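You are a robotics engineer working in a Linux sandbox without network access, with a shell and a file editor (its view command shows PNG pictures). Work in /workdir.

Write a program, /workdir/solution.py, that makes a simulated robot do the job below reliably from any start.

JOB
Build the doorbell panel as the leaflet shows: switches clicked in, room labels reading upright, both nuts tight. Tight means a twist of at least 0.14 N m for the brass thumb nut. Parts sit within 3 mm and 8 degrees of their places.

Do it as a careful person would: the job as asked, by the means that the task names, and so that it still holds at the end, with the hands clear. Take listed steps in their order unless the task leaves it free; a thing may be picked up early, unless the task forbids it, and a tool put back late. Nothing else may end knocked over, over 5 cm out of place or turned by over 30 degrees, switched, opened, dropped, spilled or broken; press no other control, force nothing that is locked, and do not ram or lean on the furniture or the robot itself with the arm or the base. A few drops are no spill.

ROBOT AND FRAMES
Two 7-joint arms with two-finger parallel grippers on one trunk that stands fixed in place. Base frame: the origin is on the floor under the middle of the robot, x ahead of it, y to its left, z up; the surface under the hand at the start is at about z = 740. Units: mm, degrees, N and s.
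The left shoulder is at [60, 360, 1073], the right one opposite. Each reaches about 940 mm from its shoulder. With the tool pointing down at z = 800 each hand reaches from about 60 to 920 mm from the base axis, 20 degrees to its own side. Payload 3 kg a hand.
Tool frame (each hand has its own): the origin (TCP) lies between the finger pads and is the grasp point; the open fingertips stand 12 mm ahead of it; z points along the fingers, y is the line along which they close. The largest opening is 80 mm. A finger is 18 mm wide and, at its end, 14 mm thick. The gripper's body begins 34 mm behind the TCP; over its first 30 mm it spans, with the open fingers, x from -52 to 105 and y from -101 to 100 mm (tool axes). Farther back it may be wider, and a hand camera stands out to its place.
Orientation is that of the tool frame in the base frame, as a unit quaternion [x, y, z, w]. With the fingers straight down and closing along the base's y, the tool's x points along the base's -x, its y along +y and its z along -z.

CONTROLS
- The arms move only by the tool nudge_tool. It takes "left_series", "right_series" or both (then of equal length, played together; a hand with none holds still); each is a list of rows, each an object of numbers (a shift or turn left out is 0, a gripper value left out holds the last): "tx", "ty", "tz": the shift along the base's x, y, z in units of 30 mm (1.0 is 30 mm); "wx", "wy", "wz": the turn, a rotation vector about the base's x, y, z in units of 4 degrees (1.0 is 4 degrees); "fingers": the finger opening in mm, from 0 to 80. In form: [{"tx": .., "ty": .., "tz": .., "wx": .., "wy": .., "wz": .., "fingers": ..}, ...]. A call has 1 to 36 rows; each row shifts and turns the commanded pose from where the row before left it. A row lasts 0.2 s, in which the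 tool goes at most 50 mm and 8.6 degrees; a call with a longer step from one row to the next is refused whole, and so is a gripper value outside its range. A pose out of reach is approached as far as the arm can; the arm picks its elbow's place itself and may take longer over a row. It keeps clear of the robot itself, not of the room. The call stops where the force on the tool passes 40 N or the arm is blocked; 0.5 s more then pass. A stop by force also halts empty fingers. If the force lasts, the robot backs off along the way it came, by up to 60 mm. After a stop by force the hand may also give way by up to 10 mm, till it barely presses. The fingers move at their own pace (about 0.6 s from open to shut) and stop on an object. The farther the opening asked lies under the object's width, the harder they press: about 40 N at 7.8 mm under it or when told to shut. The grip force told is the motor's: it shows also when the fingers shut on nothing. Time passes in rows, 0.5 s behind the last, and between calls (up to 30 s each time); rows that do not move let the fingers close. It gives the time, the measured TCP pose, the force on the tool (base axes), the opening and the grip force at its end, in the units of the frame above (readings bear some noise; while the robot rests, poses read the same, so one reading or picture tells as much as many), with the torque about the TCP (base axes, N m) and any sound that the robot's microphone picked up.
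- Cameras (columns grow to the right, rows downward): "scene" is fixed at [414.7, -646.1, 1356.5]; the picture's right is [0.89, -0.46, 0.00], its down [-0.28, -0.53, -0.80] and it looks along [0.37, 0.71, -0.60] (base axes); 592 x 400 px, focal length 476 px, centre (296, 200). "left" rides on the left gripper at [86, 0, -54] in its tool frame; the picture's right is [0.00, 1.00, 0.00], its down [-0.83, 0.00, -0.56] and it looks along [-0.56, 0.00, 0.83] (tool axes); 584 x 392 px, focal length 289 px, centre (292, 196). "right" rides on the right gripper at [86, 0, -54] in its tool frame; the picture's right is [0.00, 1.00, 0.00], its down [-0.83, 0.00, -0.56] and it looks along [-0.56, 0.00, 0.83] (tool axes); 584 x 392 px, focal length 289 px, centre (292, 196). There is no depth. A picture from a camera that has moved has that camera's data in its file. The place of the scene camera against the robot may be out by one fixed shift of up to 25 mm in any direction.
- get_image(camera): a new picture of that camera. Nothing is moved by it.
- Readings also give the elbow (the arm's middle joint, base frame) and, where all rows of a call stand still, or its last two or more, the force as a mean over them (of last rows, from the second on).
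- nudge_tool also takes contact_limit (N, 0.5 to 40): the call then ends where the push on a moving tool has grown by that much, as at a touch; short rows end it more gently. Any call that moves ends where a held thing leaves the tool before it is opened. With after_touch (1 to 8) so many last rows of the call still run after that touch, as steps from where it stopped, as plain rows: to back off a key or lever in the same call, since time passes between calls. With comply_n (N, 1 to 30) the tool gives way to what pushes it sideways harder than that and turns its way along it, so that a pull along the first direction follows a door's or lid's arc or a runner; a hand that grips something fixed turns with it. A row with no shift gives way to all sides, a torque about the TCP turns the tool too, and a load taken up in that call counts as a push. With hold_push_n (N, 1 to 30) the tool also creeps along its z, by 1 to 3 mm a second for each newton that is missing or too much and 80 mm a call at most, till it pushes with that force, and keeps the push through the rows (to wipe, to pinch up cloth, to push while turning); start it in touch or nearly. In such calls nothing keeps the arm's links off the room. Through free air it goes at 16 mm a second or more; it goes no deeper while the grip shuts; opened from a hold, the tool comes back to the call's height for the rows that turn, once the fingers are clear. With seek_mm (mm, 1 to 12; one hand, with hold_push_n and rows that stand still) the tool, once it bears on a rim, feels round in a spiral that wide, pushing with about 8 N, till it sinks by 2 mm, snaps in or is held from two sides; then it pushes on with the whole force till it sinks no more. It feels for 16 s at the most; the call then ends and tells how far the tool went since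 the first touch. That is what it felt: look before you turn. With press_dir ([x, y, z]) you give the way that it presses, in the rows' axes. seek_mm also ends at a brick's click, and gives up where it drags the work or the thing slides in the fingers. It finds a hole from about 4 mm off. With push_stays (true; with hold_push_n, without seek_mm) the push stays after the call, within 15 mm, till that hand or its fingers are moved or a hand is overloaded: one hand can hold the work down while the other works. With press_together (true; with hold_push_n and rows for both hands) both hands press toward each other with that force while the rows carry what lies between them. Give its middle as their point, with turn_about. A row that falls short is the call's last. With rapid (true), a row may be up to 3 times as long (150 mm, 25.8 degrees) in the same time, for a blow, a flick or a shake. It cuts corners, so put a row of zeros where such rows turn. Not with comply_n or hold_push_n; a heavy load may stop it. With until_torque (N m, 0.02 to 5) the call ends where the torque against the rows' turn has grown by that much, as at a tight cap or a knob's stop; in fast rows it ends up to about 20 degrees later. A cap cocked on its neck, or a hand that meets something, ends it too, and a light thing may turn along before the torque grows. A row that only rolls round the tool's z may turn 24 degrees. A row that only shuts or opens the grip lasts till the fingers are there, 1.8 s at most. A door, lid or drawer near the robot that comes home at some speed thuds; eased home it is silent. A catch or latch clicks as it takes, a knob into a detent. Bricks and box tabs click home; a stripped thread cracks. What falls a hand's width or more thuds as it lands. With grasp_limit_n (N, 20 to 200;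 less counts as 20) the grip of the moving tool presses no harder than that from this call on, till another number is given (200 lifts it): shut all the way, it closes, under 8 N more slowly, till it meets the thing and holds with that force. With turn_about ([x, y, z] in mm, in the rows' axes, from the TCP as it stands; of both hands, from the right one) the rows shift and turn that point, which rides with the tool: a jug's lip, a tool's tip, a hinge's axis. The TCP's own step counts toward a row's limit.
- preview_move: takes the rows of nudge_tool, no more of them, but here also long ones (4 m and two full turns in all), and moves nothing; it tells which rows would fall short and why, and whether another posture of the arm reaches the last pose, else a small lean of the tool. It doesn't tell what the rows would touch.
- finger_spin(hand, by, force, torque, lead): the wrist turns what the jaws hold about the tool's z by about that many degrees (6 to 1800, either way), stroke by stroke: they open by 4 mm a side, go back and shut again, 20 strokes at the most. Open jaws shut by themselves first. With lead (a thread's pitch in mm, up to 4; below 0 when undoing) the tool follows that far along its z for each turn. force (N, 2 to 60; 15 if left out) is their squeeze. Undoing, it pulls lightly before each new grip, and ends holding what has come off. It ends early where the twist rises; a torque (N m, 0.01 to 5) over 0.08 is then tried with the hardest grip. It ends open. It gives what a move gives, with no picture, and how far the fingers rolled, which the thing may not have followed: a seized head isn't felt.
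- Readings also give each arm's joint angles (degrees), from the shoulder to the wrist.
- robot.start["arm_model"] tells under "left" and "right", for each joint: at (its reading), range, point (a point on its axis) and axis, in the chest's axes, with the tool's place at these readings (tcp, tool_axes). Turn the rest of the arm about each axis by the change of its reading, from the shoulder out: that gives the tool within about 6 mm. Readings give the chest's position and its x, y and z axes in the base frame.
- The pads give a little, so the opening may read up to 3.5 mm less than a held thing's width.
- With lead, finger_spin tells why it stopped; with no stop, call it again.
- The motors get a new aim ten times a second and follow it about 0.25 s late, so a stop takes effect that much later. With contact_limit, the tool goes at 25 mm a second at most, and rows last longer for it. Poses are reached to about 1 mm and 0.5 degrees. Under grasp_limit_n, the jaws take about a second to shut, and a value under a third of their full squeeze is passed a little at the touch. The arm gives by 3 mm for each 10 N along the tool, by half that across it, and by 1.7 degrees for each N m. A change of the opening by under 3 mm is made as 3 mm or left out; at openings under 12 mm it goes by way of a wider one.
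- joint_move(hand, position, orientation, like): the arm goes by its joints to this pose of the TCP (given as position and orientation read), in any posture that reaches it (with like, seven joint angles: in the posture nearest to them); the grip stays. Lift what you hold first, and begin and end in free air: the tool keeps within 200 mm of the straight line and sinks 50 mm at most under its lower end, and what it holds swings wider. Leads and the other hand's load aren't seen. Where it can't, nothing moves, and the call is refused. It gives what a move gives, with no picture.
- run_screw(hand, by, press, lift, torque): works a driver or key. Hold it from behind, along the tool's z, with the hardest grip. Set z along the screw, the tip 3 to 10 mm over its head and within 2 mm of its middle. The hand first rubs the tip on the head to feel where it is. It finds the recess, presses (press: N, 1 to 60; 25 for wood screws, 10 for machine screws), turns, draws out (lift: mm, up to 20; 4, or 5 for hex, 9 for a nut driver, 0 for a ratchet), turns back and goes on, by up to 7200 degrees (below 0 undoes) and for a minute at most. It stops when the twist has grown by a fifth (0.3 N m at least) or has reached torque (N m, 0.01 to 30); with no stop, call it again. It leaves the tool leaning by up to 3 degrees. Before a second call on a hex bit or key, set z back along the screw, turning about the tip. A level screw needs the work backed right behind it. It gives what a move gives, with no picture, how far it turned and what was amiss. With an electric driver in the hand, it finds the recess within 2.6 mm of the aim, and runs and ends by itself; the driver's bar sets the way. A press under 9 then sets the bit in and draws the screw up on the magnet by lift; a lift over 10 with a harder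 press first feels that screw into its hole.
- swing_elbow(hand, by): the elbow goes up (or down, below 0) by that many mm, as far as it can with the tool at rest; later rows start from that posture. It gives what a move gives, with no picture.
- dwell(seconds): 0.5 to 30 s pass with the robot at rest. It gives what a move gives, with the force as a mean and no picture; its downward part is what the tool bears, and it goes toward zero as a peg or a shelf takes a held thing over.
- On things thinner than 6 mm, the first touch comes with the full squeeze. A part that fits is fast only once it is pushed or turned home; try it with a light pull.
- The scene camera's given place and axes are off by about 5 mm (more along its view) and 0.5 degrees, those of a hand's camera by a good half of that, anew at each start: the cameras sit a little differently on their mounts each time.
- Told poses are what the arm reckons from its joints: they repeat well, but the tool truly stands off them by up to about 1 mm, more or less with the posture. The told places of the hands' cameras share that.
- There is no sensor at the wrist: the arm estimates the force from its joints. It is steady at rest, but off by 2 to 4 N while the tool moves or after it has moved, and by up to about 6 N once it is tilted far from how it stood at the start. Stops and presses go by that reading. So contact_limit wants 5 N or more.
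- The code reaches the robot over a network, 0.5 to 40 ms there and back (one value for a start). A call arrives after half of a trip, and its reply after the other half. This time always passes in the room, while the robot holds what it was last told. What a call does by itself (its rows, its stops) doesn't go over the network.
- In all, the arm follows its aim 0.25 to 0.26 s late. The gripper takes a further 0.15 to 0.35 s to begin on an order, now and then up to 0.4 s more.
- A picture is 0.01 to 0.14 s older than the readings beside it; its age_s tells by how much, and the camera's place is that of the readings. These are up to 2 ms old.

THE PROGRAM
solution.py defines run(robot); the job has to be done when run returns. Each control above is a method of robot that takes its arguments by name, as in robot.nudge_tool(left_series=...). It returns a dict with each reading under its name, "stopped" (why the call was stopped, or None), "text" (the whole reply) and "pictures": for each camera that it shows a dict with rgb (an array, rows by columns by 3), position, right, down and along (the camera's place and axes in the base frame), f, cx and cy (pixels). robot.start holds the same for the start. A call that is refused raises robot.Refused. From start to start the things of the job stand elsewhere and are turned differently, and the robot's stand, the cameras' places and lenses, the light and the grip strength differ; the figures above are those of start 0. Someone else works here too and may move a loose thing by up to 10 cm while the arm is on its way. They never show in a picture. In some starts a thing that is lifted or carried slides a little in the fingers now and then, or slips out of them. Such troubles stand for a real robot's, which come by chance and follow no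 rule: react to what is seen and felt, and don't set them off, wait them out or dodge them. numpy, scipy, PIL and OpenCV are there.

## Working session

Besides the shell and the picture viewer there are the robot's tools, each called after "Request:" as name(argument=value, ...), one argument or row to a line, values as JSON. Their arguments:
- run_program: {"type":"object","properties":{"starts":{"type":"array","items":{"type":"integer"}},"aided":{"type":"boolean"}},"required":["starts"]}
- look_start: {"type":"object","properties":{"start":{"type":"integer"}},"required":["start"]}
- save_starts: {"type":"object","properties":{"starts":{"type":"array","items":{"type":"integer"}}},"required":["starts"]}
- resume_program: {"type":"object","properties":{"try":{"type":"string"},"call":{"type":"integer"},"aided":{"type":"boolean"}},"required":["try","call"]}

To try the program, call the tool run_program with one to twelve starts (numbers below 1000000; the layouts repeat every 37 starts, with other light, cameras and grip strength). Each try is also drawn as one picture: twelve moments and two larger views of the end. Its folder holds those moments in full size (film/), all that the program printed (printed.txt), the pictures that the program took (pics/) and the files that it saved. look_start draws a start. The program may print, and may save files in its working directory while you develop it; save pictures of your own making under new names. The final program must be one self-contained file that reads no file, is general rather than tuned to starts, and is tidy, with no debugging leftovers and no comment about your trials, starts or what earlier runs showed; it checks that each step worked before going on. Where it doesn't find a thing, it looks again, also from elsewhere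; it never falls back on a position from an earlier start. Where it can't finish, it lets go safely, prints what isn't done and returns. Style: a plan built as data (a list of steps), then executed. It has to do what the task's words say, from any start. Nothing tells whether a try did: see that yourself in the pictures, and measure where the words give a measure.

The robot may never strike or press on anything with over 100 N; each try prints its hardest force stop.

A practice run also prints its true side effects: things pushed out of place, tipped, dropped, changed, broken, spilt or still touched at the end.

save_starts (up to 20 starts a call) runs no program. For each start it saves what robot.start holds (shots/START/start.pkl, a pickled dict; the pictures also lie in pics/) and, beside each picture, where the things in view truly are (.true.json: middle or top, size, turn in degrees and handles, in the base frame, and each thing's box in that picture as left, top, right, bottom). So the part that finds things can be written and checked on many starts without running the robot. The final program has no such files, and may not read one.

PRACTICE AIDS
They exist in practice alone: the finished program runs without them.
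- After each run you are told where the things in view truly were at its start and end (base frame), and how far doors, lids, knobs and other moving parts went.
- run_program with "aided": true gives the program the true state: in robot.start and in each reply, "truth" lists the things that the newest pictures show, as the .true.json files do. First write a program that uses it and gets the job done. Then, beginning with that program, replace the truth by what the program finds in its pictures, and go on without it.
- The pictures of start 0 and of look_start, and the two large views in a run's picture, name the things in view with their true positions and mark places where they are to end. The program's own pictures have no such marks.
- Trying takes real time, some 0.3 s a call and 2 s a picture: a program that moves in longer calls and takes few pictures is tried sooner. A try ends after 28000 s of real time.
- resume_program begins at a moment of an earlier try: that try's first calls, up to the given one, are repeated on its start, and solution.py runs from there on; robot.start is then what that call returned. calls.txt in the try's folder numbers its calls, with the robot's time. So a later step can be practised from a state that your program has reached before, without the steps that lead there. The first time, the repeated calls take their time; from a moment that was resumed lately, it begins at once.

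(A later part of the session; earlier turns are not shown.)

```bash
cd /workdir; cat src/c_seeing.py src/d_arm.py
```

```text
# ---------------------------------------------------------------- finding things

def ramp(value, low, high):
    return np.clip((value - low) / (high - low), 0, 1)


def darkness(r, b, v):
    return ramp(v, 4.9, 4.0) * ramp(r, -0.7, -0.3) * ramp(r, 1.2, 0.7)


def orangeness(r, b, v):
    return ramp(r, 0.3, 0.55) * ramp(r + b, 0.7, 0.4) * ramp(v, 3.6, 4.1)


def paleness(r, b, v):
    return ramp(np.hypot(r + 0.02, b + 0.02), 0.45, 0.08) * ramp(v, 3.6, 4.5)


def yellowness(r, b, v):
    return ramp(b, -0.6, -1.2) * ramp(r, 0.5, 0.33) * ramp(v, 3.2, 3.9)


def brassiness(r, b, v):
    return ramp(b, -0.9, -1.6) * ramp(r, 0.5, 0.33) * ramp(v, 3.2, 3.9)


def redness(r, b, v):
    return ramp(r, 0.4, 0.8) * ramp(r + b, 0.0, 0.4)


def blueness(r, b, v):
    return ramp(b, 0.1, 0.35) * ramp(r, -0.15, -0.45)


def tealness(r, b, v):
    return ramp(r, -0.15, -0.45) * ramp(np.abs(b), 0.45, 0.25)


def coolness(r, b, v):
    return ramp(r - b, 1.2, -0.2)


@dataclass(frozen=True)
class Kind:
    """A sort of thing: how it looks and how it is handled."""
    name: str
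    shape: Shape
    size: tuple             # length, width and height
    period: int             # its shape is the same after this turn; 0 if it is round
    tint: object            # how much a colour is its own, from 0 to 1
    width: float = 0.0      # between the fingers, which close along its y axis
    tips: float = 0.0       # height of the fingertips above its foot
    squeeze: float = 200.0  # limit of the grip force
    entry: float = 0.0      # how far it goes down from the mouth of its seat
    tipped: float = 0.0     # how far it lies tipped over
    righted: object = None  # the kind that it becomes when tipped back onto its next side

    @property
    def small(self):
        return self.size[0] < 50


def postures(kind, shape, *falls):
    """A kind of part upright, and as it may lie after a fall: tipped by an angle, with a width and a period."""
    kinds = [kind]
    for angle, width, period in falls:
        lying = Tipped(shape, angle)
        kinds.append(replace(kind, shape=lying, size=tuple(np.ptp(lying.corners, axis=0)), period=period,
                             width=width, tips=3, tipped=angle, righted=kinds[-1]))
    return kinds


BACK_PLATE = Kind("back plate", PLATE, (237, 62, DECK), 360, coolness)
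TEAL_TRAY = Kind("tray", TRAY, (260, 200, 12), 180, tealness)
BELL_COVER = Kind("cover", COVER, (230, 56, 24), 360, paleness, 56.4, 11, 200, STUD_TOP - DECK)
BELL_SWITCH = Kind("switch", SWITCH, (22, 22, 20), 90, darkness, 22.0, 5.5, 200, SWITCH_RIM - DECK)
BELL_BUTTON = Kind("button", BUTTON, (23, 23, 19), 0, paleness, 18.3, 6, 25, 5.5)
THUMB_NUT = Kind("nut", NUT, (22, 22, 16), 0, brassiness, 22.2, 3, 25, STUD_TOP - NUT_START)
LABELS = tuple(Kind(f"{colour} label", LABEL, (16, 40, 24), 180, tint, 40.0, 9, 200, LABEL_RIM - DECK)
               for colour, tint in (("red", redness), ("yellow", yellowness), ("blue", blueness)))
SMALL_PARTS = {kinds[0]: kinds for kinds in (
    postures(BELL_SWITCH, WHOLE_SWITCH, (90, 22, 360), (141, 22, 360)),
    postures(BELL_BUTTON, WHOLE_BUTTON, (97, 18.3, 360), (180, 23.5, 0)),
    postures(THUMB_NUT, WHOLE_NUT, (90, 22.2, 360), (180, 22.2, 0)),
    *(postures(kind, WHOLE_LABEL, (90, 40, 360)) for kind in LABELS))}


@dataclass(eq=False)
class Thing:
    kind: Kind
    pose: np.ndarray
    quality: float = 1.0    # how well the pictures bear it out, from 0 to 1

    @property
    def solid(self):
        return self.kind.shape, self.pose

    @property
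    def corners(self):
        return apply(self.pose, self.kind.shape.corners)


class Overhead:
    """A picture laid onto a level, as if seen from straight above."""

    def __init__(self, view, z, cell):
        self.cell = cell
        x, y = np.meshgrid(np.arange(440, 1000, cell), np.arange(-560, 560, cell), indexing="ij")
        self.points = np.dstack([x, y, np.full(x.shape, z)])
        pixels = view.project(self.points)
        self.known = view.contains(pixels)
        self.known[self.known] = view.sees(self.points[self.known], margin=2.0)
        self.colours = colours(sample(cv2.GaussianBlur(view.rgb, (0, 0), 0.45 * cell), pixels))

    def mean(self, values, boxes, turn):
        """For each cell, the mean of the values in boxes (x, y, length, width) around it, and the part known."""
        half = max(np.hypot(abs(x) + length / 2, abs(y) + width / 2) for x, y, length, width in boxes) // self.cell
        ticks = np.arange(-half, half + 1) * self.cell
        local = np.stack(np.meshgrid(ticks, ticks, indexing="ij"), -1) @ frame(yaw=turn)[:2, :2]
        kernel = np.any([(np.abs(local - (x, y)) <= (length / 2, width / 2)).all(-1)
                         for x, y, length, width in boxes], 0).astype(np.float32)
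        known, total = (cv2.filter2D(image.astype(np.float32), -1, kernel / kernel.sum(),
                                     borderType=cv2.BORDER_CONSTANT) for image in (self.known, values * self.known))
        return total / np.maximum(known, 1e-3), known

    def patches(self, kind, count):
        """Rough poses of the patches of the kind's size and colour that stand out most."""
        length, width, _ = kind.size
        if kind.small:
            turns, body = (0,), [(0, 0, 18, 18)]
            around = [[(26 * i, 26 * j, 10 + 40 * abs(j), 10 + 40 * abs(i))]
                      for i, j in ((1, 0), (-1, 0), (0, 1), (0, -1))]
        else:
            turns, body = range(-90, 90, 5), [(0, 0, length, width)]
            around = [[(0, s * (width / 2 + 12), length, 16)] for s in (-1, 1)]
            around.append([(s * (length / 2 + 12), 0, 16, width) for s in (-1, 1)])
        tint = kind.tint(*self.colours)
        best, best_turn = np.zeros(tint.shape), np.zeros(tint.shape)
        for turn in turns:
            inside, known = self.mean(tint, body, turn)
            steps = [(inside - outside) * (seen > 0.1)
                     for outside, seen in (self.mean(tint, boxes, turn) for boxes in around)]
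            score = np.sort(steps, 0)[:2].mean(0) * ramp(known, 0.3, 0.8)
            best_turn[score > best] = turn
            best = np.maximum(best, score)
        found = []
        while len(found) < count and best.max() > 0.08:
            cell = np.unravel_index(best.argmax(), best.shape)
            found.append(frame(*self.points[cell], best_turn[cell]))
            best[np.linalg.norm(self.points - self.points[cell], axis=-1) < max(22, 0.6 * width)] = 0
        return found


def silhouette(view, kind, pose, reach):
    """Slides a thing's silhouette over the picture by up to reach mm, to where its colour stands out most.

    The quality of the result is how much it stands out there."""
    middle = apply(pose, [0, 0, kind.size[2] / 2])
    centre, scale = view.project(middle), view.focal / np.linalg.norm(middle - view.eye)
    outlines = [view.project(apply(pose, hull)) - centre for hull in kind.shape.hulls]
    rim, slide = int(4 * scale) + 2, int(reach * scale)
    half = int(min(np.abs(np.vstack(outlines)).max(), 200)) + rim
    mask = np.zeros((2 * half + 1,) * 2, np.uint8)
    for outline in outlines:
        cv2.fillConvexPoly(mask, cv2.convexHull(np.round((outline + half) * 16).astype(np.int32)), 1, shift=4)
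    gap = cv2.distanceTransform(1 - mask, cv2.DIST_L2, 3)
    ring = (gap > 1) & (gap < rim)
    window = cv2.getRectSubPix(view.tinted(kind.tint), (2 * (half + slide) + 1,) * 2,
                               tuple(np.clip(centre, 0, np.array(view.rgb.shape[1::-1]) - 1)))
    scores = cv2.matchTemplate(window, (mask / mask.sum() - ring / ring.sum()).astype(np.float32), cv2.TM_CCORR)
    _, best, _, at = cv2.minMaxLoc(scores)
    return Thing(kind, shifted(pose, *(view.on_level(centre + at - slide, middle[2]) - middle)), best)


def stem_agrees(view, pose):
    """How well a switch's orange stem is seen where it should be; from behind, how dark its underside is."""
    stem, tint = [(0, 0, 18.5), (0, 0, 17)], orangeness
    if apply(inverse(pose), view.eye)[2] < -20:
        stem, tint = patch((-8, 8), (-8, 8), 0, 4), darkness
    return sample(view.tinted(tint), view.project(apply(pose, [stem]))).mean() ** (1 if tint is orangeness else 3)


def judged(view, kind, pose, share, others=()):
    """A thing at this pose, with a quality from its edges and, if it is small, from its colour."""
    quality = share * search(view, kind.shape, pose, 0, 1.0, others=others)[1]
    if kind.small:
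        quality = np.sqrt(quality * max(0.0, silhouette(view, kind, pose, 0).quality))
    if kind.tipped == 180:      # the upright part has the same outline, so the match of the hole counts extra
        quality *= 1.15
    if kind.name == BELL_SWITCH.name:
        quality *= 0.3 + 0.7 * stem_agrees(view, pose @ kind.shape.pose if kind.tipped else pose)
    return Thing(kind, pose, float(quality))


def match(view, kind, pose, radius, turns=(0,), others=(), height=0.4):
    """The best fit of a level thing around a pose."""
    spacing = max(1.0, radius / 6)
    pose, _ = search(view, kind.shape, pose, radius, spacing, turns, others)
    if spacing > 1.2:
        turn = np.diff(turns).min() / 3 if len(turns) > 1 else 0
        pose, _ = search(view, kind.shape, pose, spacing, spacing / 3, sorted({-turn, 0, turn}), others)
    spread = (5, 5, height, 0.01, 0.01, 5 if kind.period else 0.01)
    return judged(view, kind, *fit([view], kind.shape, pose, spread, others), others)


def best_of(things):
    return max(things, key=lambda thing: thing.quality, default=None)


def reads_upright(view, pose):
    """Whether a label's print is upright toward its x axis: the gap before the number is then on the right."""
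    x, y = np.meshgrid(np.arange(-4.5, 5.1, 0.25), np.arange(-11.5, 11.6, 0.25), indexing="ij")
    face = sample(view.tone, view.project(apply(pose, np.dstack([x, y, np.full(x.shape, 24.0)]))))
    ink = np.convolve(face.std(0).sum(-1), np.ones(7), "valid")
    return ink[:15].min() < ink[-15:].min()


def find_large(view, kind, foot):
    """The likeliest large things of a kind in a picture, standing at about this height."""
    edges = view.reduced(tealness) if kind is TEAL_TRAY else view
    return [best_of(match(edges, kind, shifted(spun(pose, turn), z=-kind.size[2]), 15, (-5, -2.5, 0, 2.5, 5), height=1)
                    for turn in range(0, kind.period, 180))
            for pose in Overhead(view, foot + kind.size[2], 4.0).patches(kind, 3)]


def table_edge(views):
    """The table's near edge as x = a + b y: the one straight step of colour that all views agree on."""
    lines = [(a, b) for b in np.arange(-0.2, 0.201, 0.01) for a in np.arange(450, 700, 2.0)]
    y = np.arange(-400, 401, 10.0)
    points = np.array([np.c_[a + b * y, y, np.full(len(y), TABLE)] for a, b in lines])
    scores = np.full(len(lines), np.inf)
    for view in views:
        near, far = (view.project(points + (shift, 0, 0)) for shift in (-3.5, 3.5))
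        known = view.contains(near) & view.contains(far)
        step = np.dstack(colours(sample(view.rgb, far))) - np.dstack(colours(sample(view.rgb, near)))
        step = (np.tanh(np.linalg.norm(step, axis=-1) / 0.25) * known).sum(1) / np.maximum(known.sum(1), 1)
        scores = np.minimum(scores, np.where(known.sum(1) > 15, step, 0))
    return lines[scores.argmax()] if scores.max() > 0.55 else None


# ---------------------------------------------------------------- arms

DOWN = np.diag([-1.0, 1.0, -1.0, 1.0])      # the tool pointing down, its camera toward the robot
MOUNT = np.array([[0, -0.8263, -0.5632, 86.0], [1, 0, 0, 0], [0, -0.5632, 0.8263, -54.4], [0, 0, 0, 1]])
TIP = 12.0                                  # fingertips ahead of the TCP


def tool_pose(x, y, z, yaw=0.0, tilt=0.0):
    """The tool pointing down; a positive tilt swings the fingers away from the camera's side."""
    return frame(x, y, z, yaw) @ turned([0, -tilt, 0]) @ DOWN


@lru_cache(maxsize=None)
def underside(shut, opening):
    """Points on the gripper's underside in the tool frame, with the way of its fingers between two openings."""
    finger = np.vstack([patch((-half, half), (shut / 2, opening / 2 + thickness), z, 3.5)
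                        for half, thickness, z in ((9, 14, TIP), (10.5, 20, -6), (11, 28, -20))])
    body = [patch(xs, (-half, half), z, 7) for xs, half, z in (
        ((-33, 33), 101, -34), ((-45, 77), 28, -34), ((-52, 92), 28, -45), ((92, 105), 28, -56))]
    sides = [patch((x, x), (-half, half), z, 7) for x, half, top in ((-33, 101, -44), (-52, 28, -55))
             for z in range(top, -100, -10)]
    wrist = [circle(0, 0, 55, z, 24)[:, :3] for z in range(-260, -90, 30)]
    return np.vstack([finger, finger * (1, -1, 1), *body, *sides, *wrist])


def rolling(degrees, pace=20):
    """Rows that roll an upright tool."""
    count = int(np.ceil(abs(degrees) / pace))
    return [{"wz": float(degrees / count / 4)}] * count


class Hand:
    """One arm with its gripper and camera. It keeps track of the pose that the arm is aiming at."""

    def __init__(self, robot, side):
        self.robot, self.side = robot, side
        self.outward = 1 if side == "left" else -1
        self.shoulder = np.array([60.0, 360.0 * self.outward, 1073.0])
        self.mount = MOUNT.copy()
        self.reply, self.aim, self.samples = robot.start, None, 0
        self.take(robot.start, None)

    def reading(self, name):
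        return self.reply[f"{self.side}_{name}"]

    @property
    def opening(self):
        return self.reading("gripper_width")

    def take(self, reply, aim):
        """Notes a reply; the aim is drawn toward the readings, which scatter around it."""
        self.reply = reply
        self.pose = np.eye(4)
        self.pose[:3, :3] = Rotation.from_quat(self.reading("orientation")).as_matrix()
        self.pose[:3, 3] = self.reading("position")
        miss = None if aim is None else step_between(aim, self.pose)
        if miss is None or np.abs(miss).max() > 2.5:
            self.aim, self.samples = self.pose.copy(), 1
        else:
            self.samples = min(self.samples + 1, 8)
            self.aim = stepped(aim, miss / self.samples)
        return reply

    def yaw_of(self, pose):
        """The pose's heading, counted within the range of the wrist."""
        middle = -70.0 * self.outward
        return middle + wrap(heading(pose) - middle)

    def margin(self, pose):
        """How many mm the arm has to spare at this pose; below 0 it is out of reach."""
        if abs(self.yaw_of(pose) + 70.0 * self.outward) > 145:
            return -1000.0
        axis = pose[:3, 2]
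        reach = pose[:3, 3] - 207.0 * axis - self.shoulder
        along = reach @ axis
        return 716.0 - np.hypot(along, np.linalg.norm(reach - along * axis) - 88.0)

    def path(self, start, end, pace):
        """Poses from one to another, at most pace mm apart."""
        yaws = self.yaw_of(start), self.yaw_of(end)
        leans = [turn_of(frame(yaw=-yaw) @ pose @ DOWN) for yaw, pose in zip(yaws, (start, end))]
        turn = np.hypot(yaws[1] - yaws[0], np.linalg.norm(leans[1] - leans[0]))
        count = int(np.ceil(max(np.linalg.norm(end[:3, 3] - start[:3, 3]) / pace, turn / min(7.5, pace / 2), 1)))
        return [frame(*(start[:3, 3] * (1 - t) + end[:3, 3] * t), yaws[0] * (1 - t) + yaws[1] * t)
                @ turned(leans[0] * (1 - t) + leans[1] * t) @ DOWN for t in np.linspace(0, 1, count + 1)]

    def route(self, start, end):
        """Poses that lead from one to another, by way of points nearer to the shoulder if its reach asks for that."""
        needed = min(2.0, self.margin(start), self.margin(end))
        for back in range(0, 160, 25):
            via = [shifted(pose, *(self.shoulder - pose[:3, 3])[:2] * back / 700) for pose in (start, end)]
            if min(map(self.margin, self.path(*via, 20))) > needed - 0.1:
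                return via * (back > 0) + [end]
        return [end]

    def nudge(self, rows, **options):
        return self.robot.nudge_tool(**{f"{self.side}_series": rows}, **options)

    def move(self, *poses, pace=35.0, opening=None, **options):
        """Goes through the poses. Gives whether nothing stopped it."""
        path = [self.aim] + [pose for a, b in zip((self.aim, *poses), poses) for pose in self.path(a, b, pace)[1:]]
        steps = [step_between(a, b) / [30, 30, 30, 4, 4, 4] for a, b in zip(path, path[1:])]
        rows = [dict(zip(("tx", "ty", "tz", "wx", "wy", "wz"), map(float, step))) for step in steps] + [{}]
        if opening is not None:
            rows[0]["fingers"] = float(opening)
        for first in range(0, len(rows), 36):
            reply = self.nudge(rows[first:first + 36], **options)
            if reply["stopped"]:
                self.take(reply, None)
                return False
        self.take(reply, poses[-1])
        return True

    def press(self, force, rows=({},) * 5, **options):
        """Pushes along the fingers with this force. The next move has to be a rise."""
        self.take(self.nudge(list(rows), hold_push_n=force, **options), None)

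    def rub(self, force, radius):
        """Pushes lightly and goes round in a spiral, twisting a little, to let a thing find its opening."""
        t = np.linspace(0, 1, 25)
        size, angle = radius * np.minimum(1.6 * t, 1) * (t < 1), 5 * np.pi * t
        way = np.c_[size * np.cos(angle) / 30, size * np.sin(angle) / 30, size * np.sin(1.5 * angle) / 4]
        self.press(force, [{}] * 2 + [dict(zip(("tx", "ty", "wz"), map(float, step))) for step in np.diff(way, axis=0)])

    def rise(self):
        """Goes up in one long stroke, which also takes up the slack that a push leaves in the arm."""
        self.take(self.nudge([{"tz": 1.6}, {}, {}]), None)

    def spin(self, sweep, strokes, squeeze):
        """Turns what stands between the open fingers clockwise, in strokes of so many degrees."""
        stroke = [{"fingers": 0.0}] + rolling(-sweep) + [{"fingers": float(self.opening)}] + rolling(sweep)
        reply = self.nudge(stroke * strokes, grasp_limit_n=squeeze)
        self.take(reply, None if reply["stopped"] else self.aim)

    def twist(self, sweep, torque):
        """One whole clockwise stroke with the hardest grip. Gives whether the twist rose to the torque."""
        opening, end = self.opening, spun(self.aim, -sweep)
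        self.jaws(0, grasp_limit_n=200)
        self.take(self.nudge(rolling(-sweep, 4), until_torque=torque), None)
        felt = "torque" in (self.reply["stopped"] or "")
        self.move(end, pace=12)
        held = self.reading("wrist_torque")[2]
        self.jaws(opening)
        return felt or held - self.reading("wrist_torque")[2] >= torque

    def heard(self, sound):
        return any(line.startswith("heard") and sound in line for line in self.reply["text"].splitlines())

    def jaws(self, opening, **options):
        self.take(self.nudge([{"fingers": float(opening)}, {}], **options), self.aim)

    def look(self):
        picture = self.robot.get_image(camera=self.side)["pictures"][self.side]
        axes = np.column_stack([picture["right"], picture["down"], picture["along"]])
        tool = self.pose.copy()
        tool[:3, :3] = Rotation.from_matrix(axes @ MOUNT[:3, :3].T).as_matrix()
        return View(picture, tool, self.mount, self.opening)

    def calibrate(self, view):
        """Corrects the camera's place on the hand by where it sees the finger pads."""
        pads, tries = finger_shape(view.opening), []
        for depth in range(-15, 16, 3):
            start = shifted(view.tool, *(view.camera[:3, 2] * depth))
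            points, pixels, normals, signs = view.edges(pads, start, None)
            for du in np.arange(-20, 21, 1.5):
                moved = pixels + np.c_[np.full(27, du), np.linspace(-19.5, 19.5, 27)][:, None]
                step = sample(view.tone, moved + 1.5 * normals) - sample(view.tone, moved - 1.5 * normals)
                scores = np.tanh(np.abs(step.mean(-1)) / 3).mean(1)
                slide = (moved - pixels)[scores.argmax(), 0] * (85.0 + depth) / view.focal
                tries.append((scores.max(), shifted(start, *(view.camera[:3, :2] @ slide))))
        start = max(tries, key=lambda entry: entry[0])[1]
        found, share = fit([view], pads, start, (10, 10, 10, 1e-3, 1e-3, 1e-3), None, (5, 4, 3, 2, 2))
        if share > 0.7:
            self.mount = inverse(found) @ view.camera
        return share > 0.7
```

```bash
cd /workdir; cat src/e_bench.py src/f_grips.py; cat devwrap.py exp9.py sm.py ov.py ed.py
```

```text
# ---------------------------------------------------------------- what is on the table

class Relief:
    """Heights of things on a raster of 1 mm, grown sideways by a margin. Behind x = back it rises steeply."""

    ORIGIN = np.array([350.0, -700.0])

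    def __init__(self, things, margin=0, back=np.inf):
        self.heights = np.full((750, 1400), TABLE, np.float32)
        hulls = [apply(thing.pose, hull) for thing in things for hull in thing.kind.shape.hulls]
        for hull in sorted(hulls, key=lambda points: points[:, 2].max()):
            outline = cv2.convexHull(np.round((hull[:, :2] - self.ORIGIN)[:, ::-1] * 16).astype(np.int32))
            cv2.fillConvexPoly(self.heights, outline, float(hull[:, 2].max()), shift=4)
        self.heights = cv2.dilate(self.heights, cv2.getStructuringElement(cv2.MORPH_ELLIPSE, (2 * margin + 1,) * 2))
        behind = self.ORIGIN[0] + np.arange(len(self.heights)) - back
        self.heights[behind > 30] = TABLE + 1.7 * behind[behind > 30, None]

    def under(self, points):
        cells = np.clip(np.round(points[:, :2] - self.ORIGIN).astype(int), 0, np.array(self.heights.shape) - 1)
        return self.heights[cells[:, 0], cells[:, 1]]

    def headroom(self, pose, points):
        """The least height above the relief of these points, given in the pose's frame."""
        points = apply(pose, points)
        return float((points[:, 2] - self.under(points)).min())


def footprint(kind, margin=0.0):
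    x, y = np.abs(kind.shape.corners[:, :2]).max(0) + margin
    return patch((-x, x), (-y, y), 0, 4)


class Bench:
    """What the pictures have shown of the table and the things on it."""

    def __init__(self):
        self.plate = None       # pose of the back plate
        self.trays = []
        self.loose = []
        self.strays = set()     # names of parts of which one may lie tipped over, or on the plate
        self.mounted = []       # kinds and places, in the plate's frame
        self.edge = None        # the table's near edge: x = edge[0] + edge[1] * y
        self.back = np.inf      # the work lies before this x

    def panel(self):
        """The plate and what has been mounted on it."""
        if self.plate is None:
            return []
        return [Thing(BACK_PLATE, self.plate)] + [Thing(kind, self.plate @ place) for kind, place in self.mounted]

    def covered(self):
        return any(kind is BELL_COVER for kind, _ in self.mounted)

    def relief(self, margin, without=None):
        things = self.panel() + self.trays + [thing for thing in self.loose if thing is not without]
        return Relief(things, margin, self.back)

    def inset(self, pose):
        """How far a pose lies behind the table's edge."""
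        return pose[0, 3] - self.edge[0] - self.edge[1] * pose[1, 3]

    def floor(self, point):
        """Height of the table or the tray at a point."""
        inside = any((np.abs(apply(inverse(tray.pose), point)[:2]) < (129, 99)).all() for tray in self.trays)
        return TABLE + TRAY_FLOOR * inside

    def over_plate(self, point, margin=0.0):
        return self.plate is not None and bool(
            (np.abs(apply(inverse(self.plate), point)[:2]) < (128 + margin, 55 + margin)).all())

    def resting_places(self, view, kind, point):
        """Where a part could stand that the picture shows in the direction of this point."""
        on_plate = [WOOD, DECK + 24] if self.covered() else [WOOD, DECK, LABEL_RIM - 1]
        for level in [0.0, TRAY_FLOOR] + on_plate * (kind.name in self.strays):
            foot = view.on_level(view.project(point), TABLE + level + 0.45 * kind.size[2])
            foot[2] = TABLE + level
            if self.over_plate(foot) if level in on_plate else foot[2] == self.floor(foot):
                if level in on_plate or not self.over_plate(foot):
                    yield frame(*foot)

    def measure(self, view, kind, pose, radius=4):
        """Looks for a loose part around a pose, and for a label also reads which way is up."""
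        others = [thing.solid for thing in self.panel()] if self.over_plate(pose[:3, 3], 20) else ()
        turns = (0,) if not kind.period else (-8, -4, 0, 4, 8)
        thing = match(view, kind, pose, radius, turns, others)
        if kind in LABELS and not reads_upright(view, thing.pose):
            thing.pose = spun(thing.pose, 180)
        return thing

    def identify(self, view, kind, foot):
        """The best fit of a kind of part near a point on the ground, whichever way it is turned."""
        rough = [silhouette(view, kind, spun(foot, turn), 18) for turn in range(0, kind.period or 1, 10)]
        best = best_of(rough)
        if best.quality < 0.1:
            return []
        if kind.tipped:
            poses = [thing.pose for thing in rough[::2] if thing.quality > 0.75 * best.quality]
        else:
            poses = [spun(best.pose, turn) for turn in ((0, 22.5, 45, 67.5) if kind is BELL_SWITCH else (0,))]
        return [best_of(self.measure(view, kind, pose) for pose in poses or [best.pose])]

    def notice(self, view):
        """Brings the list of loose small parts up to date with a picture."""
        above, found = Overhead(view, TABLE + 10, 2.0), []
        for kind, all_postures in SMALL_PARTS.items():
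            mounted = [view.project(thing.corners).mean(0) for thing in self.panel() if thing.kind is kind]
            for pose in above.patches(kind, 8):
                size = 14 * view.focal / np.linalg.norm(pose[:3, 3] - view.eye)
                if all(np.linalg.norm(view.project(pose[:3, 3]) - pixel) > size for pixel in mounted):
                    for foot in self.resting_places(view, kind, pose[:3, 3]):
                        for posture in all_postures if kind.name in self.strays else [kind]:
                            found += self.identify(view, posture, foot)
        found = [thing for thing in found if thing.quality > 0.3 and view.sees(thing.corners).all()
                 and thing.pose[0, 3] < self.back + 20]
        found += [thing for thing in self.loose if not self.is_gone(view, thing) and not any(
            other.kind.name == thing.kind.name and apart(thing.pose, other.pose) < 16 for other in found)]
        self.loose = []
        for thing in sorted(found, key=lambda entry: -entry.quality):
            if all(apart(thing.pose, other.pose) > 18 for other in self.loose):
                self.loose.append(thing)

    def is_gone(self, view, thing):
        """Whether the picture shows that a small part is no longer where it was."""
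        return (thing.kind.small and view.sees(thing.corners, margin=3.0).all()
                and view.sees(thing.corners, [other.solid for other in self.panel()]).mean() > 0.4
                and silhouette(view, thing.kind, thing.pose, 6).quality < 0.12)

    def notice_large(self, views):
        """Finds the plate, the trays and the loose cover in overviews."""
        if self.covered():
            cover = best_of(thing for view in views for thing in find_large(view, BELL_COVER, TABLE + DECK))
            if cover and cover.quality > 0.4:
                self.plate = on_table(cover.pose)
        else:
            plate = best_of(thing for view in views for thing in find_large(view, BACK_PLATE, TABLE))
            if plate and plate.quality > (0.25 if self.mounted else 0.36):
                self.plate = on_table(plate.pose)
            cover = best_of(thing for view in views for thing in find_large(view, BELL_COVER, TABLE + TRAY_FLOOR))
            if cover and cover.quality > 0.45:
                self.loose = [thing for thing in self.loose if thing.kind is not BELL_COVER] + [cover]
        for view in views:
            for tray in find_large(view, TEAL_TRAY, TABLE):
                if tray.quality > 0.42 and view.sees(tray.corners).mean() > 0.6:
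                    self.trays = [other for other in self.trays if apart(other.pose, tray.pose) > 150]
                    self.trays.append(Thing(TEAL_TRAY, on_table(tray.pose)))

    def follow_plate(self, views):
        """Measures the plate, with all that is on it, anew in close pictures. Gives whether it did."""
        parts = [(PLATE, 0, 0)] + [(kind.shape, place[0, 3], place[2, 3]) for kind, place in self.mounted]
        panel, start = replace(BACK_PLATE, shape=joined(parts)), on_table(self.plate)
        for radius, turns in ((4, (-1, 0, 1)), (15, range(-9, 10, 3))):
            seen = match(views[0], panel, start, radius, turns, height=0.3)
            if seen.quality > 0.3:
                self.plate, _ = fit(views, panel.shape, seen.pose, (5, 5, 0.3, 0.01, 0.01, 5), (), (2, 1.5, 1.5),
                                    on_table(seen.pose))
                return True
        return False


# ---------------------------------------------------------------- choosing grips and places

SPARE_REACH = 3.0       # mm that an arm must have to spare
SPARE_ROOM = 1.5        # mm that the gripper must keep above anything
TILT_RANGE = (-52, 34)  # how far the tool can tilt with its fingertips at the table
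SLANTS = ((180, 34), (0, -52), (0, -44), (180, 26), (0, -26))      # turns and tilts for taking a fallen part


@dataclass
class Grip:
    """A way to take a thing, and where the thing is to go."""
    hand: Hand
    tool: np.ndarray
    width: float
    opening: float
    cost: float
    stop: np.ndarray = None     # the tool's pose where the thing is first set down again, if it has to be

    def fits(self, relief, tool):
        return (self.hand.margin(tool) > SPARE_REACH
                and relief.headroom(tool, underside(self.width, self.opening)) > SPARE_ROOM)


def grips(hands, thing, tilts, any_way):
    """The ways to take a thing, the best first: square to it, or any way round."""
    kind, options = thing.kind, []
    offsets = (0, -4, 4) if kind.small else (0, -30, 30, -60, 60)
    for turn in range(0, 360, 15):
        yaw, width, skew = wrap(turn + heading(thing.pose) * bool(kind.period)), kind.width, 0
        if kind.period and turn % min(kind.period, 180):
            width, skew = np.ptp(kind.shape.corners @ frame(yaw=turn)[:3, 1]), 1 + abs(wrap(turn, 90))
        if skew and not (any_way and kind.small):
            continue
        for hand, tilt, slack, higher, offset in product(hands, tilts, (11, 7, 4), (0, 2, 4), offsets):
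            cost = abs(yaw) / 30 + abs(tilt) / 2 + (11 - slack) / 2 + 2.5 * higher + 1.5 * abs(offset) ** 0.5 + skew
            rank = cost + hands.index(hand) - hand.outward * thing.pose[1, 3] / 300
            options.append((rank, cost, hand, yaw, width, tilt, slack, higher, offset))
    for _, cost, hand, yaw, width, tilt, slack, higher, offset in sorted(options, key=lambda option: option[0]):
        tool = tool_pose(*thing.pose[:3, 3], yaw, tilt)
        tool[:2, 3] += offset * tool[:2, 0] - 6.0 * tool[:2, 2]
        tool[2, 3] += kind.tips + higher + TIP * np.cos(np.radians(tilt)) + 9 * abs(np.sin(np.radians(tilt)))
        yield Grip(hand, tool, round(width, 1), round(width + 2 * slack), cost)


def in_hand(thing, tool):
    """The thing's pose in the tool frame once the fingers have centred it and turned it square to them."""
    off = wrap(heading(thing.pose) - heading(tool), 90)
    alike = thing.kind.period in (0, 90)
    held = inverse(tool) @ frame(*thing.pose[:3, 3], heading(tool) if alike else heading(thing.pose) - off)
    held[1, 3] = 0.0
    return held


def tool_at(hand, kind, held, seat):
    """The tool's pose that brings a held thing to its seat, the way round that suits the wrist best."""
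    turns = (0, 180) if kind.period in (0, 90) else (0,)
    return min((spun(seat, turn) @ inverse(held) for turn in turns), key=lambda tool: abs(wrap(heading(tool))))


def direct_grip(hands, thing, seat, relief):
    """The best grip with which one hand can take the thing and also put it into its seat."""
    for grip in grips(hands, thing, (0,), False):
        there = tool_at(grip.hand, thing.kind, in_hand(thing, grip.tool), seat)
        if grip.hand.margin(there) > SPARE_REACH and grip.fits(relief, grip.tool):
            return grip
    return None


def free_spots(bench, thing, near):
    """Poses for the thing on flat ground with nothing close by, those nearest to a pose first."""
    relief = bench.relief(6, thing)
    ground = footprint(thing.kind, 14.0 if thing.kind.tipped else 2.0)
    spots = [frame(x, y, 0, heading(thing.pose)) for x in range(560, 860, 10) for y in range(-420, 421, 10)]
    for spot in sorted(spots, key=lambda pose: apart(pose, near)):
        spot[2, 3] = bench.floor(spot[:3, 3])
        if bench.inset(spot) > 50 and (np.abs(relief.under(apply(spot, ground)) - spot[2, 3]) < 1.5).all():
            yield spot


def slanting_grips(hands, thing, relief):
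    """The ways to take a fallen part from its top side, each with how far the tool can then swing it back."""
    kind = thing.kind
    needed = kind.tipped - kind.righted.tipped
    up = turned([0, needed, 0])[:3, 2]
    turns = (0,) if kind.period else range(0, 360, 30)
    for (yaw, tilt), slack, turn, hand in product(SLANTS, (11, 6), turns, hands):
        pose, tool = spun(thing.pose, turn), tool_pose(0, 0, 0, yaw, tilt)
        tips = apply(tool, [(-9, 0, TIP), (9, 0, TIP)])
        z = 2.8 - tips[:, 2].min()
        x = ((kind.shape.corners @ up).min() + 3.5 - (tips @ up).min() - z * up[2]) / up[0]
        grip = Grip(hand, pose @ shifted(tool, x, 0, z), kind.width, round(kind.size[1] + 2 * slack), 0)
        swing = min(needed, abs(tilt - TILT_RANGE[tilt < 0]))
        if swing > needed - 20 and grip.fits(relief, grip.tool):
            yield grip, pose, swing


def righting_grip(hands, bench, thing, relief):
    """A grip with which a fallen part can be swung back and set down on its next side."""
    spots = list(islice(free_spots(bench, thing, thing.pose), 0, 600, 3))
    for grip, pose, swing in islice(slanting_grips(hands, thing, relief), 6):
        swung = grounded(thing.kind.shape, turned([0, -swing, 0])) @ inverse(pose) @ grip.tool
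        for spot, yaw in product(spots, (0, 45, -45, 90, -90)):
            stop = frame(*spot[:3, 3], yaw - heading(swung)) @ swung
            if grip.hand.margin(stop) > 15 and grip.fits(relief, stop):
                return replace(grip, stop=stop)
    return None


def relay_grip(hands, bench, thing, seat, relief):
    """The best grip with which the thing can be moved to where it can be righted, or taken for mounting."""
    able = [hand for hand in hands if hand.margin(tool_pose(*seat[:3, 3] + (0, 0, 20))) > SPARE_REACH]

    def leads_on(spot):
        if thing.kind.tipped:
            return any(slanting_grips(hands, Thing(thing.kind, spot), roomy))
        if any(hand.margin(tool_pose(*spot[:3, 3] + (0, 0, 20))) > 20 for hand in able):
            onward = direct_grip(hands, Thing(thing.kind, spot), seat, relief)
            return onward is not None and onward.cost < 5
        return False

    tried, roomy = set(), bench.relief(8, thing)
    for grip in grips(hands, thing, range(-32, 33, 4), True):
        if grip.hand not in tried and grip.fits(relief, grip.tool):
            tried.add(grip.hand)
            held = inverse(thing.pose) @ grip.tool
            for spot, turn in product(free_spots(bench, thing, thing.pose), (0, 60, -60) if thing.kind.tipped else (0,)):
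                if grip.fits(relief, spun(spot, turn) @ held) and leads_on(spun(spot, turn)):
                    return replace(grip, stop=spun(spot, turn) @ held)
    return None


def berth(hands, bench):
    """Where to slide the plate, along a free way, so that the hands reach its places."""
    relief, ground = Relief(bench.trays + bench.loose, 4), footprint(BACK_PLATE)
    near_end = -np.sign(bench.plate[0, 0])
    options = []
    for along, across, turn in product(range(0, 261, 10), range(-40, 41, 10), range(-12, 13, 4)):
        goal = bench.plate @ frame(near_end * along, across, 0, turn)
        if bench.inset(goal) > 70:
            spare = np.array([[hand.margin(goal @ tool_pose(x, 0, 45) @ frame(yaw=90 + 90 * near_end)) for hand in hands]
                              for x in SWITCH_X + LABEL_X + STUD_X])
            cost = (20 * max(0, 12 - spare.max(1).min()) + 8 * (spare < 8).sum()
                    + max(0, 110 - bench.inset(goal)) / 3 + along / 20 + abs(across) / 3 + abs(turn) / 2)
            options.append((cost, goal))

    def crowding(pose):
        return (relief.under(apply(pose, ground)) > TABLE + 1).sum()

    for _, goal in sorted(options, key=lambda option: option[0]):
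        step = step_between(bench.plate, goal)
        if all(crowding(stepped(bench.plate, t * step)) <= crowding(bench.plate) for t in np.linspace(0, 1, 20)):
            return goal
    return bench.plate
import pickle as _pk, builtins as _bi
_tf=open('trace.txt','w')
def _p(*a): _bi.print(*a,file=_tf,flush=True)
def print(*a): _bi.print(*a); _p('PRINT',*a)
def _show(T): return '('+' '.join(f'{v:.2f}' for v in np.r_[T[:3,3],heading(T),lean(T)])+')'
def _fmt(v):
    if isinstance(v,np.ndarray): return _show(v) if v.shape==(4,4) else str(np.round(v,2).tolist()) if v.size<9 else '[..]'
    if isinstance(v,(float,np.floating)): return f'{v:.2f}'
    if isinstance(v,(tuple,list)): return '['+', '.join(map(_fmt,v[:8]))+']'
    for a in('name','side'):
        if hasattr(v,a): return getattr(v,a)+(_show(v.pose) if a=='name' and hasattr(v,'pose') else '')
    if hasattr(v,'kind') and hasattr(v,'pose'): return v.kind.name+str(v.kind.tipped or '')+_show(v.pose)
    if isinstance(v,Grip): return f'{v.hand.side}{_show(v.tool)} o{v.opening:.0f} c{v.cost:.1f}'+('' if v.stop is None else ' via'+_show(v.stop))
    if type(v).__name__=='Shape': return [k for k,s in globals().items() if s is v][:1][0] if any(s is v for s in globals().values()) else 'shape'
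    return str(v) if isinstance(v,(int,str,bool,np.bool_,type(None))) else type(v).__name__
def _trace(f,name,args=True):
    def g(*a,**k):
        if args is True: _p('>',name,*[_fmt(x) for x in a[1:]])
        try: r=f(*a,**k)
        except Exception as e: _p('<',name,'RAISED',repr(e)); raise
        if r is not None or args is not True: _p('<',name,_fmt(a[1]) if args=='one' else '',_fmt(r))
        return r
    return g
for _c in('Builder',):
    if _c in globals():
        for _n,_f in list(vars(globals()[_c]).items()):
            if callable(_f) and not _n.startswith('_') and _n not in('park','travel','check_hold','carry','find','view_from','look_from_above','fetch','let_go','inspect_load','sits','choose','look_at'): setattr(globals()[_c],_n,_trace(_f,_n))
match=_trace(match,'   match','one') if False else match
def _after(f,name,show):
    def g(*a,**k):
        r=f(*a,**k); _p('    ',name,show(a,r)); return r
    return g
Bench.notice=_after(Bench.notice,'notice',lambda a,r:' '.join(f'{t.kind.name[:3]}{t.kind.tipped or str()}{np.round(t.pose[:3,3]).astype(int).tolist()}q{t.quality:.2f}' for t in a[0].loose).replace(', ',','))
Bench.follow_plate=_after(Bench.follow_plate,'plate',lambda a,r:_show(a[0].plate)+f' q{_last[0].quality:.2f} sh{_sh[0]:.2f}')
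_f=fit; _sh=[0]
_po=[None]
def fit(*a,**k): r=_f(*a,**k); _sh[0]=r[1]; _po[0]=r[0]; return r
_j=judged; _last=[None]
def judged(*a,**k): _last[0]=_j(*a,**k); return _last[0]
Builder.choose=_after(Builder.choose,'choose',lambda a,r:_fmt(a[1])+' '+_fmt(r))
for _n in('inspect_load','sits','grasp'): setattr(Builder,_n,_after(getattr(Builder,_n),_n,lambda a,r:f'q{_last[0].quality:.2f} sh{_sh[0]:.2f} '+_show(_po[0])+(' held'+_show(a[0].load.held) if a[0].load else ' rel'+_show(inverse(a[0].bench.plate)@_po[0]))))
Hand.twist=_after(Hand.twist,'twist',lambda a,r:int(r))
PLAN=[Step(s.name,getattr(Builder,s.action.__name__),s.arguments) for s in PLAN]
class _Rec:
    def __init__(s,robot):
        s.r=robot; s.start=robot.start; s.Refused=robot.Refused; s.log=[('start',{},s.strip(robot.start))]; s.n=0
    def strip(s,o):
        o=dict(o); o['pictures']={k:{a:(cv2.imencode('.png',b,[16,1])[1].tobytes() if a=='rgb' else b) for a,b in v.items()} for k,v in o.get('pictures',{}).items()}; return o
    def __getattr__(s,name):
        def call(**kw):
            s.n+=1
            if s.n>900: raise RuntimeError('too many calls')
            try: o=getattr(s.r,name)(**kw)
            except s.r.Refused as e:
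                _p(f'   #{s.n} {name} REFUSED {e}'); s.log.append((name,kw,str(e))); raise
            s.log.append((name,kw,s.strip(o)))
            if name=='preview_move': _p(f'   #{s.n} preview',o['text'][:300])
            elif name=='get_image': _p(f'   #{s.n} look')
            else:
                h=kw.get('hand') or ('left' if 'left_series' in kw else 'right' if 'right_series' in kw else getattr(s,'h','left')); s.h=h
                opt={k:v for k,v in kw.items() if 'series' not in k and k!='hand'}
                std=('left_','right_','chest','clock','left joints','right joints','left joint','right joint')
                extra=[l.replace('; the commanded pose','|').split('|')[0] for l in o['text'].split('\n') if not l.startswith(std)]
                _p(f"   #{s.n} t{o['clock']} {name[:5]} {h[0]} {o[h+'_position']} F{o[h+'_ft_force']}{' T'+str(o[h+'_wrist_torque'][2]) if 'until_torque' in kw else ''} w{o[h+'_gripper_width']} g{o[h+'_grip_force']}",opt or '',' | '.join(extra)[:300])
            return o
        return call
    def save(s): _pk.dump(s.log,open('log.pkl','wb'))
_run=run
def run(robot):
    r=_Rec(robot)
    try: _run(r)
    except Exception:
        import traceback; _p(traceback.format_exc()); raise
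    finally: r.save()
def _exp(robot):
    b=Builder(robot); b.survey(); rng=np.random.default_rng(int(robot.start['left_position'][0]*10)); B=b.bench
    kinds=[BELL_SWITCH,BELL_BUTTON,THUMB_NUT,LABELS[rng.integers(3)]]*2
    for n,kind in enumerate(kinds):
        try:
            t=b.find(kind)
            if t.kind.tipped: continue
            R=B.relief(2,t); hands=sorted(b.hands,key=lambda h:h in b.parked)
            g=next((g for g in grips(hands,t,(30,20,10,0)[:1],False) if g.fits(R,g.tool)),None) or next((g for g in grips(hands,t,(0,),False) if g.fits(R,g.tool)),None)
            if g is None or not b.grasp(t,g): continue
            h=g.hand; h.move(shifted(h.aim,z=70)); flip=n>=4 and kind not in LABELS
            spots=list(islice(free_spots(B,t,frame(rng.uniform(640,720),h.outward*rng.uniform(100,330),0)),400))
            goal=next(G for G in (tool_pose(*s[:2,3],s[2,3]+(62 if flip else 27),rng.uniform(-170,60)*h.outward,-80 if flip else -58) for s in spots) if h.margin(G)>15 and R.headroom(G,underside(g.width,g.opening))>2)
            h.move(shifted(goal,z=850-goal[2,3])); h.move(goal,contact_limit=8); h.jaws(g.width+25); b.load=None; h.rise()
            B.strays.add(kind.name); B.notice(b.look_from_above(h,goal)); key=kind.name.split()[0]
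            def truth(p):
                tr=next(l[2]['truth'] for l in robot.log[::-1] if l[0]=='get_image')
                c=[x for x in tr if key in x['name'] and 'tray' not in x['name'] and x['centre'][2]>700]
                return min(c,key=lambda x:np.hypot(*(x['centre'][:2]-p[:2,3])),default=dict(centre=[0,0,0],tilt=-1))
            x=truth(goal); _p('LIES',kind.name,x['centre'],x['tilt']); at=frame(*x['centre']); seat=tool_pose(600,200*h.outward,780)@DOWN
            for k in range(5):
                c=[u for u in B.loose if u.kind.name==kind.name and apart(u.pose,at)<60]
                if not c: _p('RESULT lost'); break
                t=min(c,key=lambda u:apart(u.pose,at)); first=b.choose(t,seat); t=first and b.look_at(t,first); x=truth(at)
                _p('RESULT',k,kind.name,'true',x['centre'],x['tilt'],'seen',t and _fmt(t))
                if t and not t.kind.tipped: break
                g=t and b.choose(t,seat)
                if g and g.hand is first.hand and b.grasp(t,g): b.set_down(g.stop); at=g.stop
                elif not t: B.notice(b.look_from_above(b.hand_for(tool_pose(*at[:2,3],860)),at))
        except (Setback,StopIteration) as e:
            _p('RESULT SB',repr(e))
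            if b.load: b.let_go()
    b.withdraw()
_run=_exp
# sm.py RUNGLOB : short summary of traces
import sys,glob,re
for d in sorted(glob.glob('runs/'+sys.argv[1])):
    L=open(d+'/trace.txt').read().split('\n'); print('==',d,[l for l in L if l.startswith('   #')][-1][:22])
    out=[]
    for l in L:
        if l.startswith('> mount'): out.append('\n '+l.split()[2][:3])
        elif l.startswith('> tighten'): out.append('\n tig')
        elif l.startswith('> set_down'): out.append('relay')
        elif 'twist' in l and l.startswith('     twist'): out.append(l.split()[1].replace('0.','.'))
        elif 'hold_push_n' in l: out.append(('p' if 'comply' in l else 'rub')+re.search(r"hold_push_n': (\d+)",l).group(1)+('!' if 'snap' in l else ''))
        elif 'heard' in l: out.append('['+l[l.index('heard'):][:30]+']')
        elif 'left the tool' in l: out.append('SLIP')
        elif 'stopped' in l and 'contact_limit' not in l: out.append('STOP'+l.split()[0])
        elif l.startswith('     inspect_load'): m=re.search(r'sh(\S+).*held\((\S+) (\S+) (\S+) (\S+)',l); d=(float(m[2])-g[0],float(m[4])-g[1]); out.append(f'in{m[1]}({d[0]:.1f},{d[1]:.1f})' if float(m[1])<.7 or max(map(abs,d))>1.4 else 'i')
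        elif l.startswith('     grasp'): m=re.search(r'held\((\S+) (\S+) (\S+)',l); g=m and (float(m[1]),float(m[3])); out+=['gone']*(not m)
        elif l.startswith('     plate'): q=float(re.search(r'q(\S+)',l)[1]); out+=[f'P{q}']*(q<.42)
        elif l.startswith('     sits'): q=float(re.search(r'sh(\S+)',l)[1]); out+=[f's{q}']*(q<.75)
        elif l.startswith('PRINT') or 'RAISED' in l and 'Miss' in l or 'REFUSED' in l or 'Error' in l: out.append('<<'+l[:110]+'>>')
    print(' '.join(out).replace('\n ',' | '))
# ov.py RUNGLOB : true turn of each nut past its seat
from ds import *
import re,glob,sys
for d in sorted(glob.glob('runs/'+sys.argv[1])):
    log=pickle.load(open(d+'/log.pkl','rb')); L=open(d+'/trace.txt').read().split('\n')
    g=[max(o.get(s+'_grip_force',0) for n,k,o in log if not isinstance(o,str)) for s in('left','right')]
    out=f'{d} grip {g} '; n=0; inside=False
    for i,l in enumerate(L):
        m=re.match(r'   #(\d+) ',l)
        if m: n=int(m[1])
        if l.startswith('> tighten'): inside=True; side='?'; ys=[]; tw=[]; xy=None
        if inside and xy is None and l.startswith(('> hand_for','> lower')): xy=np.array(re.search(r'\((.*?)\)',l)[1].split(),float)[:2]
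        if inside and l.startswith('< hand_for'): side=l.split()[2]
        if inside and m and 'look' in l: ys.append(n)
        if inside and l.startswith('     twist'): tw.append(float(l.split()[1]))
        if inside and (l.startswith('> mount') or l.startswith('> put_') or l.startswith('> recover') or l.startswith('> withdraw')):
            inside=False; r=[]
            for k in ys[:2]*(xy is not None):
                tr=log[k][2].get('truth') or []
                pl=[t for t in tr if 'plate' in t['name']]
                r+=[(t['yaw']-pl[0]['yaw'],t['foot_top_z'][0]-pl[0]['foot_top_z'][0]) for t in tr if 'nut' in t['name'] and np.hypot(*(t['centre'][:2]-xy))<8]
            if len(r)==2: out+=f'\n    {side} z{r[0][1]}->{r[1][1]} over {(r[0][0]-r[1][0])%360:.0f} twists {tw}'
    print(out)
def sub(p,a,b):
    p='/workdir/src/'+[f for f in __import__('os').listdir('/workdir/src') if f[0]==p][0] if len(p)==1 else p
    s=open(p).read(); assert s.count(a)==1,(p,s.count(a),a); open(p,'w').write(s.replace(a,b))
def between(p,a,b,new):
    p='/workdir/src/'+[f for f in __import__('os').listdir('/workdir/src') if f[0]==p][0]
    s=open(p).read(); i=s.index(a); j=s.index(b,i); open(p,'w').write(s[:i]+new+s[j:])
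```

```bash
cd /workdir; cat t20.py; cat ds.py; cat acc.py; ls runs; cat build.py
```

```text
from lying import *
import sys
ims=[]; tags=[]
for run,ns,key in (('022_start9',(101,115,138),'yellow'),('022_start9',(219,),'button'),('022_start9',(239,),'l cover'),('022_start2',(),'nut')):
    L=open(f'runs/{run}/trace.txt').read()
    if not ns: ns=[int(re.search(r'#(\d+) look\n     inspect_load q\S+ sh0.49',L)[1])]
    for i,s,v,tr in views(run,only=set(ns)):
        x=max([t for t in tr if key in t['name'] and 'tray' not in t['name']],key=lambda t:t['foot_top_z'][0]); k=NM.get(x['name'],BELL_COVER)
        e=np.array(re.search(r'#%d look\n     inspect_load q\S+ sh\S+ \((.*?)\)'%i,L)[1].split(),float)
        print(i,x,e,(inverse(v.tool)@tpose(x))[:3,3].round(1)); ims.append(overlay(v,k.shape,frame(*e[:4]),100,2)); tags.append(i)
mont(ims,'v/a.png',3,1.0,tags)
"""views(run) -> list of (call no, side, View, truth list) from a run's log.pkl, with the cameras calibrated as in the program"""
import pickle,glob,cv2,numpy as np,re
from core import *
from mont import mont
class Fake:
    def __init__(s,start): s.start=start
    def get_image(s,camera): return s.next
def dec(o):
    o=dict(o); o['pictures']={k:{a:(cv2.imdecode(np.frombuffer(b,np.uint8),1) if a=='rgb' else b) for a,b in v.items()} for k,v in o['pictures'].items()}; return o
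def load(run): return pickle.load(open(glob.glob(f'/workdir/runs/{run}')[0]+'/log.pkl','rb'))
def views(run,only=None):
    log=load(run); rb=Fake(log[0][2]); H={s:Hand(rb,s) for s in('left','right')}; done=set(); out=[]
    for i,(n,kw,o) in enumerate(log[1:],1):
        if isinstance(o,str) or n=='preview_move': continue
        if n!='get_image':
            for h in H.values(): h.take(o,None)
            continue
        s=kw['camera']
        if s=='scene' or (only is not None and s in done and i not in only): continue
        rb.next=dec(o); v=H[s].look()
        if s not in done:
            if H[s].calibrate(v): done.add(s)
            v=H[s].look()
        if only is None or i in only: out.append((i,s,v,o.get('truth')))
    return out
def tpose(t): return frame(t['centre'][0],t['centre'][1],t['foot_top_z'][0],t['yaw']+90)
def bright(v): return np.clip((v.rgb[:,:,::-1]/255.)**.7*255,0,255).astype(np.uint8).copy()
def overlay(v,shape,pose,half=70,scale=4,others=()):
    _,px,_,_=v.edges(shape,pose,others); c=v.project(apply(pose,[0,0,10]))
    M=np.array([[scale,0,(half-c[0])*scale],[0,scale,(half-c[1])*scale]])
    im=cv2.warpAffine(bright(v),M,(2*half*scale,2*half*scale),flags=cv2.INTER_CUBIC)
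    for p in px@M[:,:2].T+M[:,2]: cv2.circle(im,tuple(int(round(a*16)) for a in p),20,(255,0,255),-1,cv2.LINE_AA,4)
    return im
# acc.py RUNGLOB : plate and in-hand estimates against the truth
import sys,glob,re,pickle,numpy as np
for d in sorted(glob.glob('runs/'+sys.argv[1])):
    log=pickle.load(open(d+'/log.pkl','rb')); n=0; P=[];H=[]; kind=''
    for l in open(d+'/trace.txt'):
        m=re.match(r'   #(\d+) look',l)
        if m: n=int(m[1]); tr=log[n][2].get('truth') or []; side=log[n][1]['camera'][0]; tag=''
        if l.startswith('> mount'): kind=l.split()[2]
        if l.startswith('     inspect_load'):
            tag='A'; v=np.array(re.search(r'\((.*?)\)',l)[1].split(),float)
            c=[t for t in tr if kind in t['name'] and np.hypot(*(t['centre'][:2]-v[:2]))<12 and t['foot_top_z'][0]>v[2]-5]
            if c: t=c[0]; H.append(f"{side}{kind[:3]}#{n}({v[0]-t['centre'][0]:.1f},{v[1]-t['centre'][1]:.1f},{v[2]-t['foot_top_z'][0]:.1f}{' tilt%d'%t['tilt'] if t['tilt'] else ''})")
        if l.startswith('     plate'):
            v=np.array(re.search(r'\((.*?)\)',l)[1].split(),float); c=[t for t in tr if 'plate' in t['name']]
            if c: t=c[0]; P.append(f"{side}{tag}({v[0]-t['centre'][0]:.0f},{v[1]-t['centre'][1]:.0f},{v[2]-740:.1f})")
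    print(d,'\n P',' '.join(P),'\n H',' '.join(H))
004_start1
005_start0
006_start0
007_start0
008_start0
009_start0
010_start0
011_start0
012_start0
013_start12
013_start13
013_start17
013_start22
013_start25
013_start27
013_start3
013_start31
013_start33
013_start34
013_start5
013_start9
014_start7
015_start7
016_start7
017_start7
018_start7
019_start7
020_start0
020_start22
020_start33
020_start4
022_start13
022_start15
022_start17
022_start2
022_start24
022_start26
022_start27
022_start3
022_start31
022_start36
022_start5
022_start9
023_start1
023_start10
023_start11
023_start6
023_start8
024_start15
025_start1
025_start15
025_start8
import sys,glob
parts=sorted(glob.glob('/workdir/src/*.py'))
txt=''.join(open(p).read() for p in parts)
open('/workdir/core.py','w').write(txt)
for extra in sys.argv[1:]: txt+='\n\n'+open(extra).read()
open('/workdir/solution.py','w').write(txt)
```

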